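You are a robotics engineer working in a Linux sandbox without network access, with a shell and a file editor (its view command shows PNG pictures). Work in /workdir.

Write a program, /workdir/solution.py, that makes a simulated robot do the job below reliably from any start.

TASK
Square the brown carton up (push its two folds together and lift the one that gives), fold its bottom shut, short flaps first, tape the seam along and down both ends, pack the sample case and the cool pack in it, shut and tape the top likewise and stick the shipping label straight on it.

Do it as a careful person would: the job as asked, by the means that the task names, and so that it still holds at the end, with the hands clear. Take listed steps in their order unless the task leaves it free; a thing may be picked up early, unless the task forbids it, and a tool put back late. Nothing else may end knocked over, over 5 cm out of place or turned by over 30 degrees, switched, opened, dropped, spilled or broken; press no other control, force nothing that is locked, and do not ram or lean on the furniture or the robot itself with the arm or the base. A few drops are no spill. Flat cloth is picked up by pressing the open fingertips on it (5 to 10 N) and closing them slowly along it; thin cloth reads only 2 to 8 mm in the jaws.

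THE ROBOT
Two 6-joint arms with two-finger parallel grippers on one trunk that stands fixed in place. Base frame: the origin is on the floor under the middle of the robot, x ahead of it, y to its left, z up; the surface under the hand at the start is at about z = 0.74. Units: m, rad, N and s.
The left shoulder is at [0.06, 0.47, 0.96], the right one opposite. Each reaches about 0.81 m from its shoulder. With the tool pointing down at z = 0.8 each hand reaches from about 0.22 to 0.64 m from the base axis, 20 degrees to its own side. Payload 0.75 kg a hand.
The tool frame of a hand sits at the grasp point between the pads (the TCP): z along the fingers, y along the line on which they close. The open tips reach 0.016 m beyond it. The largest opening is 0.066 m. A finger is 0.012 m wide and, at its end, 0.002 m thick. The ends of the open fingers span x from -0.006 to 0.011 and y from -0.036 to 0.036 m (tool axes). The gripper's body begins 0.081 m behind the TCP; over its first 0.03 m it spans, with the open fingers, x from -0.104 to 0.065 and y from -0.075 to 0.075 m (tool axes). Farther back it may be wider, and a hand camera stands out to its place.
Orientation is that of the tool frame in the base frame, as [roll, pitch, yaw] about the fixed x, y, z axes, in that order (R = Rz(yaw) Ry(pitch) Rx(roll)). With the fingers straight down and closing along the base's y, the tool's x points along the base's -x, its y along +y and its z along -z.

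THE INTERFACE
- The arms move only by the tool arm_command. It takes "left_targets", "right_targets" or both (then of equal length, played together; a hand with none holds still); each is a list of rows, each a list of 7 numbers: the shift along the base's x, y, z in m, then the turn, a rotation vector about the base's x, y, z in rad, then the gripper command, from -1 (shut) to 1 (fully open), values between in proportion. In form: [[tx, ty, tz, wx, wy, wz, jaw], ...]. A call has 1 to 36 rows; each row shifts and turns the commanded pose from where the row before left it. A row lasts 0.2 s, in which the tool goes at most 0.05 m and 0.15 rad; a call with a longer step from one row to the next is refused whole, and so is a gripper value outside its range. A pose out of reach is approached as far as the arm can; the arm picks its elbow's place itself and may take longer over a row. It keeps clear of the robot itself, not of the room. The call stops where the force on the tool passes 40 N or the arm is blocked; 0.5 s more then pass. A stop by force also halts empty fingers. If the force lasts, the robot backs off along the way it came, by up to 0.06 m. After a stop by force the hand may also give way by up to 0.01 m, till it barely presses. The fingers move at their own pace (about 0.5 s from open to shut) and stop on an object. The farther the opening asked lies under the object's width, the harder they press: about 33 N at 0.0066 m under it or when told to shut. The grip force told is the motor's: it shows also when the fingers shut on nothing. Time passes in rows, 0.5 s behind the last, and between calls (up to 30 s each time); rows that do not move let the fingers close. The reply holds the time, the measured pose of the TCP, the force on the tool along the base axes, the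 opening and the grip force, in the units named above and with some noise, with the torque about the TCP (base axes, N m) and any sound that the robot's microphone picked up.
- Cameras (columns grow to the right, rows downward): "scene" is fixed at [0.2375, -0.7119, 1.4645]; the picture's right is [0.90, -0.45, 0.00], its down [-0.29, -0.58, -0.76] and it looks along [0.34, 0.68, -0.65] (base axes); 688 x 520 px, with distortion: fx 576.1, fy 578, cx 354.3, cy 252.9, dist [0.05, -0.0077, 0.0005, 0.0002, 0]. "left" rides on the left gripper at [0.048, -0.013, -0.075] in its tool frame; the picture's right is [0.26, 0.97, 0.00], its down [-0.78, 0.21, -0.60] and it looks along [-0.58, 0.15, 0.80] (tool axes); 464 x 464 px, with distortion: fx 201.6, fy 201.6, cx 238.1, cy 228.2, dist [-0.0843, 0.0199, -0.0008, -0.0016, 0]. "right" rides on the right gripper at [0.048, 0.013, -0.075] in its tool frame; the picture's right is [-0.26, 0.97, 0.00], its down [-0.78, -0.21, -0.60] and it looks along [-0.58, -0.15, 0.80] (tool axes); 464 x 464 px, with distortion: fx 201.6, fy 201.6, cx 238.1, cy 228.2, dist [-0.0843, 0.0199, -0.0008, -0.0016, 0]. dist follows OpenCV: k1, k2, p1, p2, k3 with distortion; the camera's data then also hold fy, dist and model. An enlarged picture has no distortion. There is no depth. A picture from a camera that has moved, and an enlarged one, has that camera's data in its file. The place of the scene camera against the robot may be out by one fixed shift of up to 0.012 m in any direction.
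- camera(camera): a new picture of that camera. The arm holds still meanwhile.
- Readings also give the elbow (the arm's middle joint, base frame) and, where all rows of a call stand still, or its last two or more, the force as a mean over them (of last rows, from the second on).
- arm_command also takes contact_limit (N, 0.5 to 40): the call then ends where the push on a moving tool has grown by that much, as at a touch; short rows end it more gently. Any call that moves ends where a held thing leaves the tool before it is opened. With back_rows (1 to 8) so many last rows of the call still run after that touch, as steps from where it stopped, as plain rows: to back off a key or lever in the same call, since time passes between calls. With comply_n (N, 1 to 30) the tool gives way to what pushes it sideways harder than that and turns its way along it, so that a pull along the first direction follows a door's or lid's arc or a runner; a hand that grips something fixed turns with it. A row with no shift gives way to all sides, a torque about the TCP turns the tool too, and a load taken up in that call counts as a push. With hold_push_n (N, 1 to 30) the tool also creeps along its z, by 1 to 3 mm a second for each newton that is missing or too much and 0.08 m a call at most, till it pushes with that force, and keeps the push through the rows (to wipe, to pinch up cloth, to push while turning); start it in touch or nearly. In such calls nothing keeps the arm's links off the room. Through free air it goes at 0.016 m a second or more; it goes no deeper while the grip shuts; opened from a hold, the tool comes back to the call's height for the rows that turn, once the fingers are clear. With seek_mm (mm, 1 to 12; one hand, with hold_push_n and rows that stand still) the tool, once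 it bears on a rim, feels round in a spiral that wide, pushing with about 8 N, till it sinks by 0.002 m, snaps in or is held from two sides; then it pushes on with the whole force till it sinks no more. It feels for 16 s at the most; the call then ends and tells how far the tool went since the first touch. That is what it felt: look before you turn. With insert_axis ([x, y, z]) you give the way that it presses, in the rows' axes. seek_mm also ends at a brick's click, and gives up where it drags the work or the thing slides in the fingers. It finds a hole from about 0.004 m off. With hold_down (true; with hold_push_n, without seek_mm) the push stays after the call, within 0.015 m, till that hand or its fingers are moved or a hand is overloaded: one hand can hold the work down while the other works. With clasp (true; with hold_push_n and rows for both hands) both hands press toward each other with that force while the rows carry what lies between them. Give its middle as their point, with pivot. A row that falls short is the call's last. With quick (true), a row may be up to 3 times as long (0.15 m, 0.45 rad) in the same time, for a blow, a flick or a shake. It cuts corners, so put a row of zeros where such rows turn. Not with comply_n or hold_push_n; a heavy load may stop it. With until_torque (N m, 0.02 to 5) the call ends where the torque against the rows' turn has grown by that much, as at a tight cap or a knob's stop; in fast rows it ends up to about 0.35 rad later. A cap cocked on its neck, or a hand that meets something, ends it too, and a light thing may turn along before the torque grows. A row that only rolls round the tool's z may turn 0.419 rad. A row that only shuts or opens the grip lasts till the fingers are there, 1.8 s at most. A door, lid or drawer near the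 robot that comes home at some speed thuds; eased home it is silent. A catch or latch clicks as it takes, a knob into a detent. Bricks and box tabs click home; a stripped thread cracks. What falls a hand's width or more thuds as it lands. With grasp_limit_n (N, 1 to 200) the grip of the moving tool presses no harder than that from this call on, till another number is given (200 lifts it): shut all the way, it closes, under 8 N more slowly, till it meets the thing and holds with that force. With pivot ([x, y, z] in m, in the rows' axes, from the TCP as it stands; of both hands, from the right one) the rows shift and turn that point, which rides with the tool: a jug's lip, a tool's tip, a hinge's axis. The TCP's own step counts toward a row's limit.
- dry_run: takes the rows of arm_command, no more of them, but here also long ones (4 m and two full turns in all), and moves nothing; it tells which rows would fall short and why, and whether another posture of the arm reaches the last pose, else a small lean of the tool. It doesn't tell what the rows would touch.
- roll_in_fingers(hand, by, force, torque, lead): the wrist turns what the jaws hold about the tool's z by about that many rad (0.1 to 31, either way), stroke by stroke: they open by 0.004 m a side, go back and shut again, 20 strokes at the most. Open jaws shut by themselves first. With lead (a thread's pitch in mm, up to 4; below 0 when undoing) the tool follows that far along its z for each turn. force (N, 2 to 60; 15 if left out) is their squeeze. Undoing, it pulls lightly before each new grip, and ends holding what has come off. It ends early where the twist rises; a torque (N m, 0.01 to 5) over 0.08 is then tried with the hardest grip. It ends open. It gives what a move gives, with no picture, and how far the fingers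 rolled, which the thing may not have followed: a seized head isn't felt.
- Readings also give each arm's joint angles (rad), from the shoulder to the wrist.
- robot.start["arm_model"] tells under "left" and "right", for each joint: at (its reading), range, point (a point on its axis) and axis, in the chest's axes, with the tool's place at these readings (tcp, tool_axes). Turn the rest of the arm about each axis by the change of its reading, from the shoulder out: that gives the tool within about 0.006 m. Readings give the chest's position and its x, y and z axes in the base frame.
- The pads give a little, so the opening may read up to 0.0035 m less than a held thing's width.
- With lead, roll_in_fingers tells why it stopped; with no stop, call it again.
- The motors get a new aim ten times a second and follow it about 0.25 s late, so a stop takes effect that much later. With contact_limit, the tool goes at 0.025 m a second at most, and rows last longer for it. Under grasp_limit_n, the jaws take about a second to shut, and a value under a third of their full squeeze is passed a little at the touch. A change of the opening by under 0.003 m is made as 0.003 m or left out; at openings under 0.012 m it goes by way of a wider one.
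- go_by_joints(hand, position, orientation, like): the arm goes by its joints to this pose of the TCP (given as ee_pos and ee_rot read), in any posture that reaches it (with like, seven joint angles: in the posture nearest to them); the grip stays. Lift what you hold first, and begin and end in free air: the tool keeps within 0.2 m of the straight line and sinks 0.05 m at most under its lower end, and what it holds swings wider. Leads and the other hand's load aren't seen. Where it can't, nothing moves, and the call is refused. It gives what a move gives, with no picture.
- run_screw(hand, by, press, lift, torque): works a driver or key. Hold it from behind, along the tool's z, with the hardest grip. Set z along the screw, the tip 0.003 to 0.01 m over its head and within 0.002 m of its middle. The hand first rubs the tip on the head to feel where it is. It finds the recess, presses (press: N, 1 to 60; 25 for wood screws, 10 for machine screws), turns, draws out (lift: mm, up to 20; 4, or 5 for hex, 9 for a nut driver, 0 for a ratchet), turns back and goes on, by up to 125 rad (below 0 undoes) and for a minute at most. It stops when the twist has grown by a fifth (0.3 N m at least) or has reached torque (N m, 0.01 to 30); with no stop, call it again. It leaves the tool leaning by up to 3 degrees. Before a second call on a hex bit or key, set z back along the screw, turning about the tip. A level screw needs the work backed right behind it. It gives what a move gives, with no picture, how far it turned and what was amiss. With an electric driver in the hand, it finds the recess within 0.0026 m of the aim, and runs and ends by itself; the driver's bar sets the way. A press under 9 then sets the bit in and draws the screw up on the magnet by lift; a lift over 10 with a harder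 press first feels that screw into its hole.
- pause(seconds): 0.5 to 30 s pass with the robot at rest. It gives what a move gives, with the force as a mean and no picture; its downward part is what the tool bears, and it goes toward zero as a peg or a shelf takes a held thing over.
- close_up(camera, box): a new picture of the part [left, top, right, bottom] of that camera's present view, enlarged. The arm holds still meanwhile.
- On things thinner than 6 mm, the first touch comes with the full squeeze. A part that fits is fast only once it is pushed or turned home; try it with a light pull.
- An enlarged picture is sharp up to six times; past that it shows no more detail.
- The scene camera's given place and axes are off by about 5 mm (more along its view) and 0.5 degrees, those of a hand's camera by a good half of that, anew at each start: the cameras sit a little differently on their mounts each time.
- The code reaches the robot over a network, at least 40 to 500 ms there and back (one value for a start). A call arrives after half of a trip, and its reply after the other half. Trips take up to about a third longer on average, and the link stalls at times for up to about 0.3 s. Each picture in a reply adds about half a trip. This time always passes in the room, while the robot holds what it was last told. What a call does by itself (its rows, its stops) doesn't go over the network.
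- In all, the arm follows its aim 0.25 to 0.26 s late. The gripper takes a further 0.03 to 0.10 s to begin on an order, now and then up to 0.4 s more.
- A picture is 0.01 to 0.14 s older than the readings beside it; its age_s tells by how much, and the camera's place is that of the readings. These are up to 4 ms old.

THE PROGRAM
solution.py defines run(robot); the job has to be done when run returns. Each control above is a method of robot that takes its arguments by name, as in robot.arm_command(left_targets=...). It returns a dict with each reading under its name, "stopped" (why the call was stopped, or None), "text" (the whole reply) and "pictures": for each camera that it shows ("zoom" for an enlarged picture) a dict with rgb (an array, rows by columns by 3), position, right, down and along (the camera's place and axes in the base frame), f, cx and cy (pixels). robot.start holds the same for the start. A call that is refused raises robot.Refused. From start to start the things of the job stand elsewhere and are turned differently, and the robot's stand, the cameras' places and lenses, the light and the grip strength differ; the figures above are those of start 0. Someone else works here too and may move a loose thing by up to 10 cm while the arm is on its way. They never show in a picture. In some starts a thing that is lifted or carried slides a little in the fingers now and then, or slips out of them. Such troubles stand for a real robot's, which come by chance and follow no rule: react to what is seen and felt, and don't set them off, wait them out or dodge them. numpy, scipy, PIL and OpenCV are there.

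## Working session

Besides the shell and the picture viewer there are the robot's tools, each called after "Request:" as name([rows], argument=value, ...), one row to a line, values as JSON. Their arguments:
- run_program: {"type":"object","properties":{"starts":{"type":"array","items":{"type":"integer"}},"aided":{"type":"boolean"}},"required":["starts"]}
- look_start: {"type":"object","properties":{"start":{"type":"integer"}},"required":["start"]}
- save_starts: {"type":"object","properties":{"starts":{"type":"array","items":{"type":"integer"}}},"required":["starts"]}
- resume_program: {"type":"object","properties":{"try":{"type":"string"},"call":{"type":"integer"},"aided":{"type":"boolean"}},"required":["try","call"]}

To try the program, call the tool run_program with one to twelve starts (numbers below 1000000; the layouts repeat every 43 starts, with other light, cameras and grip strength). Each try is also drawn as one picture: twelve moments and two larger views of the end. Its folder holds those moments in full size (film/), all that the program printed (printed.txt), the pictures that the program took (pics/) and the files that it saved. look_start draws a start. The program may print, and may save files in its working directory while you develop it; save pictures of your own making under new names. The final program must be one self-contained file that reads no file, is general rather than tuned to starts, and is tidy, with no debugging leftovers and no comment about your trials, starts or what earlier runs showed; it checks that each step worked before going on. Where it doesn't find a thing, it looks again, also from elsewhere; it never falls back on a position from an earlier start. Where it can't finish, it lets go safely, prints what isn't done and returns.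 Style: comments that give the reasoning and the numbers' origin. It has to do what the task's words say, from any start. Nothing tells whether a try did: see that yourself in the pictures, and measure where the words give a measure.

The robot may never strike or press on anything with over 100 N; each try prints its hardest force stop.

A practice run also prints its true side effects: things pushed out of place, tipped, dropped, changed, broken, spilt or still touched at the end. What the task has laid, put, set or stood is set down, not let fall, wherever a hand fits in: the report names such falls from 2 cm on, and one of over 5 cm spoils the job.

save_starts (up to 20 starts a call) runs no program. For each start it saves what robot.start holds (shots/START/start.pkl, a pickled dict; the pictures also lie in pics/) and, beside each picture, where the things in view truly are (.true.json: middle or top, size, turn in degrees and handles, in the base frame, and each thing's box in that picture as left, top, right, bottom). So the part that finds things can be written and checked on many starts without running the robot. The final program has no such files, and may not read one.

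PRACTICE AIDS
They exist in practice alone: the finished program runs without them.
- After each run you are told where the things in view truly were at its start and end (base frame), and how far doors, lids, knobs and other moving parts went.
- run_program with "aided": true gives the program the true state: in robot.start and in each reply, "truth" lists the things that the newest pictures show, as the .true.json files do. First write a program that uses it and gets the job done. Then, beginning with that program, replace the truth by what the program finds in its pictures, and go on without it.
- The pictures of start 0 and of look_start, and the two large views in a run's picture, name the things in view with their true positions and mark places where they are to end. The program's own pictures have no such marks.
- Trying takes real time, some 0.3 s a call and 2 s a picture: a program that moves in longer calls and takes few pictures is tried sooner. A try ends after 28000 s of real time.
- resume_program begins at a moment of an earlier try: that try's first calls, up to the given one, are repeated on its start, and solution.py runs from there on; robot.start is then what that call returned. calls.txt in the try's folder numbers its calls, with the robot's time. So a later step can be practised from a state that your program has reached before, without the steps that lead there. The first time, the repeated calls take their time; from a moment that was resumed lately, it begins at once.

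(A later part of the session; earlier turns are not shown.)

```bash
cd /workdir; ls; ls src dev; wc -l src/* dev/s[0-5].py dev/debug.py
```

```text
__pycache__
dev
last.sh
mk.sh
pics
res.sh
runs
sheet.py
shots
solution.py
src
start0
dev:
base.py
bot.py
debug.py
e1.py
e10.py
e11.py
e12.py
e13.py
e14.py
e15.py
e16.py
e17.py
e18.py
e19.py
e2.py
e20.py
e21.py
e22.py
e23.py
e24.py
e25.py
e26.py
e27.py
e28.py
e29.py
e3.py
e30.py
e31.py
e32.py
e33.py
e34.py
e35.py
e36.py
e37.py
e38.py
e4.py
e5.py
e6.py
e7.py
e8.py
e9.py
fit1.py
fit2.py
fit3.py
fit4.py
lay.py
lib.py
off.py
reach.py
s0.py
s1.py
s2.py
s3.py
s4.py
s5.py
t1.py
t2.py
t3.py
t4.py
t5.py
t6.py
t7.py
t8.py
t9.py
vis.py

src:
10_math.py
20_motion.py
  102 src/10_math.py
  250 src/20_motion.py
   86 dev/s0.py
   65 dev/s1.py
   77 dev/s2.py
   45 dev/s3.py
   36 dev/s4.py
    7 dev/s5.py
   52 dev/debug.py
  720 total
```

```bash
cd /workdir; cat src/10_math.py src/20_motion.py
```

```text
import re

import cv2
import numpy as np
from scipy.optimize import least_squares
from scipy.spatial.transform import Rotation

rad, deg = np.radians, np.degrees
HANDS = ('left', 'right')
TABLE = 0.74


class Trouble(Exception):
    """A step cannot be done or did not work."""


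# ---------------------------------------------------------------- geometry

def V(*a):
    return np.array(a, float)


X, Y, Z = np.eye(3)
ZERO = V(0, 0, 0)


def norm(v):
    return float(np.linalg.norm(v))


def unit(v):
    return np.asarray(v, float) / np.linalg.norm(v)


def rot(v):
    return cv2.Rodrigues(np.asarray(v, float))[0]


def rotvec(R):
    return Rotation.from_matrix(R).as_rotvec()


def rx(a):
    return rot(a * X)


def ry(a):
    return rot(a * Y)


def rz(a):
    return rot(a * Z)


def wrap(a, period=2 * np.pi):
    return (a + period / 2) % period - period / 2


def frame(z, x=None, y=None):
    """Axes with the given z, and x (or y) as near to the given one as possible."""
    z = unit(z)
    if x is None:
        x = np.cross(y, z)
    x = unit(x - z * (x @ z))
    return np.column_stack([x, np.cross(z, x), z])


class Pose:
    """A place and its axes. As a hand's target it also holds the jaw command (None: as before)
    and the force with which the hand is to push."""

    def __init__(self, p, R, jaw=None, push=ZERO):
        self.p, self.R, self.jaw, self.push = np.asarray(p, float), R, jaw, push

    def __matmul__(self, o):
        if isinstance(o, Pose):
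            return Pose(self.p + self.R @ o.p, self.R @ o.R, o.jaw, self.R @ o.push)
        return self.p + np.asarray(o, float) @ self.R.T

    def inv(self):
        return Pose(-self.R.T @ self.p, self.R.T)

    def but(self, shift=ZERO, jaw=None, push=None):
        return Pose(self.p + shift, self.R, self.jaw if jaw is None else jaw, self.push if push is None else push)

    def toward(self, o, f):
        return Pose(self.p + f * (o.p - self.p), rot(f * rotvec(o.R @ self.R.T)) @ self.R, o.jaw,
                    self.push + f * (o.push - self.push))

    @property
    def yaw(self):
        return float(np.arctan2(self.R[1, 0], self.R[0, 0]))


def placed(x, y, z, yaw):
    return Pose(V(x, y, z), rz(yaw))


def jaw_for(width):
    return 2 * width / 0.066 - 1


# ---------------------------------------------------------------- the arms

# Link lengths as robot.start['arm_model'] gives them; with all joints at zero the arm points straight up.
UPPER, ELBOW_OFFSET, FOREARM, HAND = 0.3, 0.0595, 0.3, 0.1998
Q_LOW = V(-3.05, -1.81, 0.04, -3.05, -1.83, -3.05)
Q_HIGH = V(3.05, 1.22, 3.10, 3.05, 2.19, 3.05)
# How far each joint trails its aim, measured as command less reading: by friction (rad), by the arm's own
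# weight (rad per m of lever) and under a load (rad per N m). The shoulder's friction grows with what it bears.
FRICTION = V(0.002, 0.001, 0.0085, 0.0045, 0.0045, 0.0035)
LOAD_FRICTION = V(0, 0.72, 0, 0, 0, 0)
SAG = V(0, 0.036, 0.029, 0.08, 0.06, 0)
GIVE = V(0.015, 0.0042, 0.0042, 0.025, 0.008, 0.08)
TIP = 0.016
# Outermost points of the gripper's body in tool axes: finger rail, both camera mounts, wrist.
BODY = V(*[(x, s * y, z) for s in (-1, 1) for x, y, z in (
    (0.02, 0.075, -0.081), (-0.02, 0.075, -0.081), (0, 0.075, -0.111), (-0.104, 0.025, -0.081),
    (-0.104, 0.025, -0.13), (0.065, 0.025, -0.065), (0.065, 0.025, -0.11), (0.03, 0.035, -0.2), (-0.03, 0.035, -0.2))])


class Arm:
    """Kinematics of one arm, and what it was last told."""

    def __init__(self, name):
        self.name = name
        self.side = 1 if name == 'left' else -1
        self.shoulder = V(0.06, 0.47 * self.side, 0.96)
        self.sign = V(-self.side, 1, 1, -self.side, 1, -self.side)
        self.goal = self.command = self.q = None
        self.drag = np.zeros(6)        # the way each joint last turned, -1 to 1
        self.load = (0.0, ZERO)        # weight held, and where in tool axes
        self.point = TIP * Z           # what the hand pushes with, in tool axes
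        self.error = Pose(ZERO, np.eye(3))     # where the tool truly is, in the tool frame that is read

    def tool(self, q):
        return self.chain(q)[0] @ self.error

    def chain(self, q):
        """The tool's pose as it is read, with a point and the axis of each joint."""
        a = q * self.sign
        R0 = rz(a[0])
        R2 = R0 @ ry(a[1] + a[2])
        R3 = R2 @ rz(a[3])
        R = R3 @ ry(a[4]) @ rz(a[5])
        elbow = self.shoulder + R0 @ ry(a[1]) @ V(ELBOW_OFFSET, 0, UPPER)
        wrist = elbow + FOREARM * R2[:, 2]
        points = V(self.shoulder, self.shoulder, elbow, wrist, wrist, wrist)
        axes = V(Z, R0[:, 1], R0[:, 1], R2[:, 2], R3[:, 1], R[:, 2]) * self.sign[:, None]
        return Pose(wrist + HAND * R[:, 2], R), points, axes

    def stretch(self, pose):
        return norm(pose.p - HAND * pose.R[:, 2] - self.shoulder)

    def solve(self, pose, near=None):
        """Joint angles for a pose: those nearest to near, else with the wrist bent forward."""
        pose = pose @ self.error.inv()
        d = pose.p - HAND * pose.R[:, 2] - self.shoulder
        upper, offset = np.hypot(UPPER, ELBOW_OFFSET), np.arctan2(ELBOW_OFFSET, UPPER)
        bend = np.arccos(np.clip((d @ d - upper ** 2 - FOREARM ** 2) / (2 * upper * FOREARM), -1, 1))
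        lean = np.arctan2(np.hypot(d[0], d[1]), d[2]) - np.arctan2(FOREARM * np.sin(bend), upper + FOREARM * np.cos(bend))
        waist = np.arctan2(d[1], d[0])
        M = (rz(waist) @ ry(lean + bend)).T @ pose.R
        q = self.sign * V(waist, lean - offset, bend + offset, np.arctan2(M[1, 2], M[0, 2]),
                          np.arccos(np.clip(M[2, 2], -1, 1)), np.arctan2(M[2, 1], -M[2, 0]))
        if near is None:
            return q
        both = [near + wrap(c - near) for c in (q, q * V(1, 1, 1, 1, -1, 1) + V(0, 0, 0, np.pi, 0, np.pi))]
        return min(both, key=lambda c: norm(c - near))

    def follow(self, poses, q=None):
        """Joint angles along a path, and the least margin (rad) to a joint's end, to the stretched elbow
        and to the straight wrist, where the forearm would have to spin."""
        qs = []
        for pose in poses:
            q = self.solve(pose, q)
            qs.append(q)
        qs = np.array(qs)
        margin = min((qs - Q_LOW).min(), (Q_HIGH - qs).min(), qs[:, 2].min() - 0.45, np.abs(qs[:, 4]).min() - 0.15)
        return qs, margin

    def bend(self, q, push):
        """How far the soft joints give way under the arm's weight, its load and a push."""
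        pose, points, axes = self.chain(q)
        pose = pose @ self.error

        def torque(at, force):
            return (np.cross(at - points, force) * axes).sum(1)

        weight, where = self.load
        return (SAG * torque(points[4] + 0.08 * pose.R[:, 2], Z)
                + GIVE * (torque(pose @ self.point, push) + torque(pose @ where, weight * Z)))

    def stiffness(self):
        """Force per shift at the point that the hand pushes with."""
        _, points, axes = self.chain(self.q)
        J = np.cross(axes, self.goal @ self.point - points).T
        return np.linalg.inv(J * GIVE @ J.T)

    def aim(self, q, drag, push):
        """The pose to command so that the joints come to rest at q while the hand pushes as asked."""
        bend = self.bend(q, push)
        return self.chain(q + bend + (FRICTION + LOAD_FRICTION * np.abs(bend)) * drag)[0]


class Rig:
    """Moves the hands through true, absolute poses."""

    def __init__(self, robot):
        self.robot, self.reply, self.halted = robot, robot.start, False
        self.arm = {h: Arm(h) for h in HANDS}
        for h, arm in self.arm.items():
            arm.q = self.joints(h)
            arm.command = arm.goal = self.read(h).but(jaw=1.0)

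    def call(self, name, **args):
        reply = getattr(self.robot, name)(**args)
        if 'left_ee_pos' in reply:
            self.reply = reply
        return reply

    def raw(self, h):
        return Pose(self.reply[h + '_ee_pos'], Rotation.from_euler('xyz', self.reply[h + '_ee_rot']).as_matrix())

    def read(self, h):
        return self.raw(h) @ self.arm[h].error

    def joints(self, h):
        return np.delete(self.reply[h + '_joint angles'], 2)

    def force(self, h):
        return V(*self.reply[h + '_contact_force'])

    def width(self, h):
        return self.reply[h + '_grip_width']

    def heard(self, sound):
        return bool(re.search('heard:.*' + sound, self.reply['text']))

    def goal(self, h):
        return self.arm[h].goal

    def move(self, ways, step=0.03, turn=0.11, **options):
        """Each hand goes through its list of poses, the hands in step with each other. Tells if it ran through."""
        ways = {h: [w] if isinstance(w, Pose) else list(w) for h, w in ways.items()}
        paths = {h: [self.goal(h)] for h in ways}
        for i in range(max(map(len, ways.values()))):
            legs = {}
            for h, way in ways.items():
                a, b = paths[h][-1], way[min(i, len(way) - 1)]
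                legs[h] = a, b if b.jaw is not None else b.but(jaw=a.jaw)
            rows = max(max(norm(b.p - a.p) / step, norm(rotvec(b.R @ a.R.T)) / turn, norm(b.push - a.push) / 3)
                       for a, b in legs.values())
            rows = max(1, int(np.ceil(rows - 1e-6)))
            for h, (a, b) in legs.items():
                paths[h] += [a.toward(b, k / rows) for k in range(1, rows + 1)]
        plans = {h: self.plan(self.arm[h], path[1:]) for h, path in paths.items()}
        count = len(next(iter(paths.values()))) - 1
        for first in range(1, count + 1, 36):
            reply = self.call('arm_command', **options,
                              **{h + '_targets': [s[0] for s in plan[first:first + 36]] for h, plan in plans.items()})
            why = reply['stopped'] or ' '.join(l for l in reply['text'].split('\n') if 'out of reach' in l)
            row = re.search(r'row (\d+)', why)
            last = min(count, first + (int(row[1]) - 1 if row else 35))
            self.halted = why
            for h, plan in plans.items():
                arm = self.arm[h]
                _, arm.command, arm.goal, arm.q, arm.drag = plan[last]
            if 'force' in why:
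                # Both commands have been reset to where the hands were, and the arms have sagged from there.
                for arm in self.arm.values():
                    arm.drag = -np.sign(arm.bend(arm.q, ZERO))
                self.trim(*HANDS)
            elif why:
                self.trim(*plans)
            if why:
                return False
        return True

    @staticmethod
    def plan(arm, path):
        q, drag, command = arm.q, arm.drag, arm.command
        plan = [(None, command, arm.goal, q, drag)]
        for pose in path:
            before, q = q, arm.solve(pose, q)
            drag = np.clip(drag + (q - before) / 0.004, -1, 1)
            aim = arm.aim(q, drag, pose.push)
            shift, turn = aim.p - command.p, rotvec(aim.R @ command.R.T)
            shift *= min(1, 0.0499 / (norm(shift) + 1e-9))
            turn *= min(1, 0.1499 / (norm(turn) + 1e-9))
            command = Pose(command.p + shift, rot(turn) @ command.R)
            plan.append(([*map(float, shift), *map(float, turn), float(pose.jaw)], command, pose, q, drag))
        return plan

    def trim(self, *hands):
        """Take the hand as being just where it was meant to be. Rows are relative, so the moves that follow
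        make up for whatever it was off by."""
        for h in hands:
            arm = self.arm[h]
            arm.goal = self.read(h).but(jaw=arm.goal.jaw, push=ZERO)
            arm.q = arm.solve(arm.goal, self.joints(h))
            arm.command = arm.aim(arm.q, arm.drag, ZERO)

    def settle(self, targets, within=0.0015, **options):
        """Move through free air, and correct what the readings show to be left over."""
        self.move(targets, **options)
        ends = {h: w if isinstance(w, Pose) else w[-1] for h, w in targets.items()}
        for _ in range(2):
            off = {h: end for h, end in ends.items() if norm(self.read(h).p - end.p) > within}
            if not off or self.halted:
                break
            self.trim(*off)
            self.move(off)

    def bear(self, ways, most):
        """Follow paths against a load that is not well known: after each leg the hands push harder or less hard,
        by what they lag, up to most newtons on top of what was planned."""
        extra = {h: ZERO for h in ways}
        for legs in zip(*ways.values()):
            if not self.move({h: leg.but(push=leg.push + extra[h]) for h, leg in zip(ways, legs)}, step=0.008):
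                return False
            for h, leg in zip(ways, legs):
                arm = self.arm[h]
                extra[h] = extra[h] + 0.6 * arm.stiffness() @ (leg @ arm.point - self.read(h) @ arm.point)
                extra[h] *= min(1, most / (norm(extra[h]) + 1e-9))
        return True

    def swing(self, targets):
        """Go by evenly turning joints to poses in free air, given with the joint angles to end in."""
        qs = {h: (self.arm[h].q, q) for h, (_, q) in targets.items()}
        for h, (a, b) in list(qs.items()):
            if a[4] * b[4] < 0:
                self.flip(h, *targets[h])
                del qs[h]
        if qs:
            n = int(max(np.abs(b - a).max() for a, b in qs.values()) / 0.1) + 1
            self.move({h: [self.arm[h].tool(a + (b - a) * k / n).but(jaw=targets[h][0].jaw) for k in range(1, n + 1)]
                       for h, (a, b) in qs.items()}, step=0.045, turn=0.14)

    def flip(self, h, pose, q):
        """Rows cannot take the wrist through its straight position; the robot's own joint move can."""
        arm = self.arm[h]
        raw = pose @ arm.error.inv()
        self.call('go_by_joints', hand=h, position=raw.p.tolist(), like=np.insert(q, 2, 0).tolist(),
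                  orientation=Rotation.from_matrix(raw.R).as_euler('xyz').tolist())
        arm.command, arm.goal, arm.drag = raw, pose.but(jaw=arm.goal.jaw), np.zeros(6)
        arm.q = arm.solve(pose, self.joints(h))

    def pause(self, seconds):
        self.call('pause', seconds=seconds)
```

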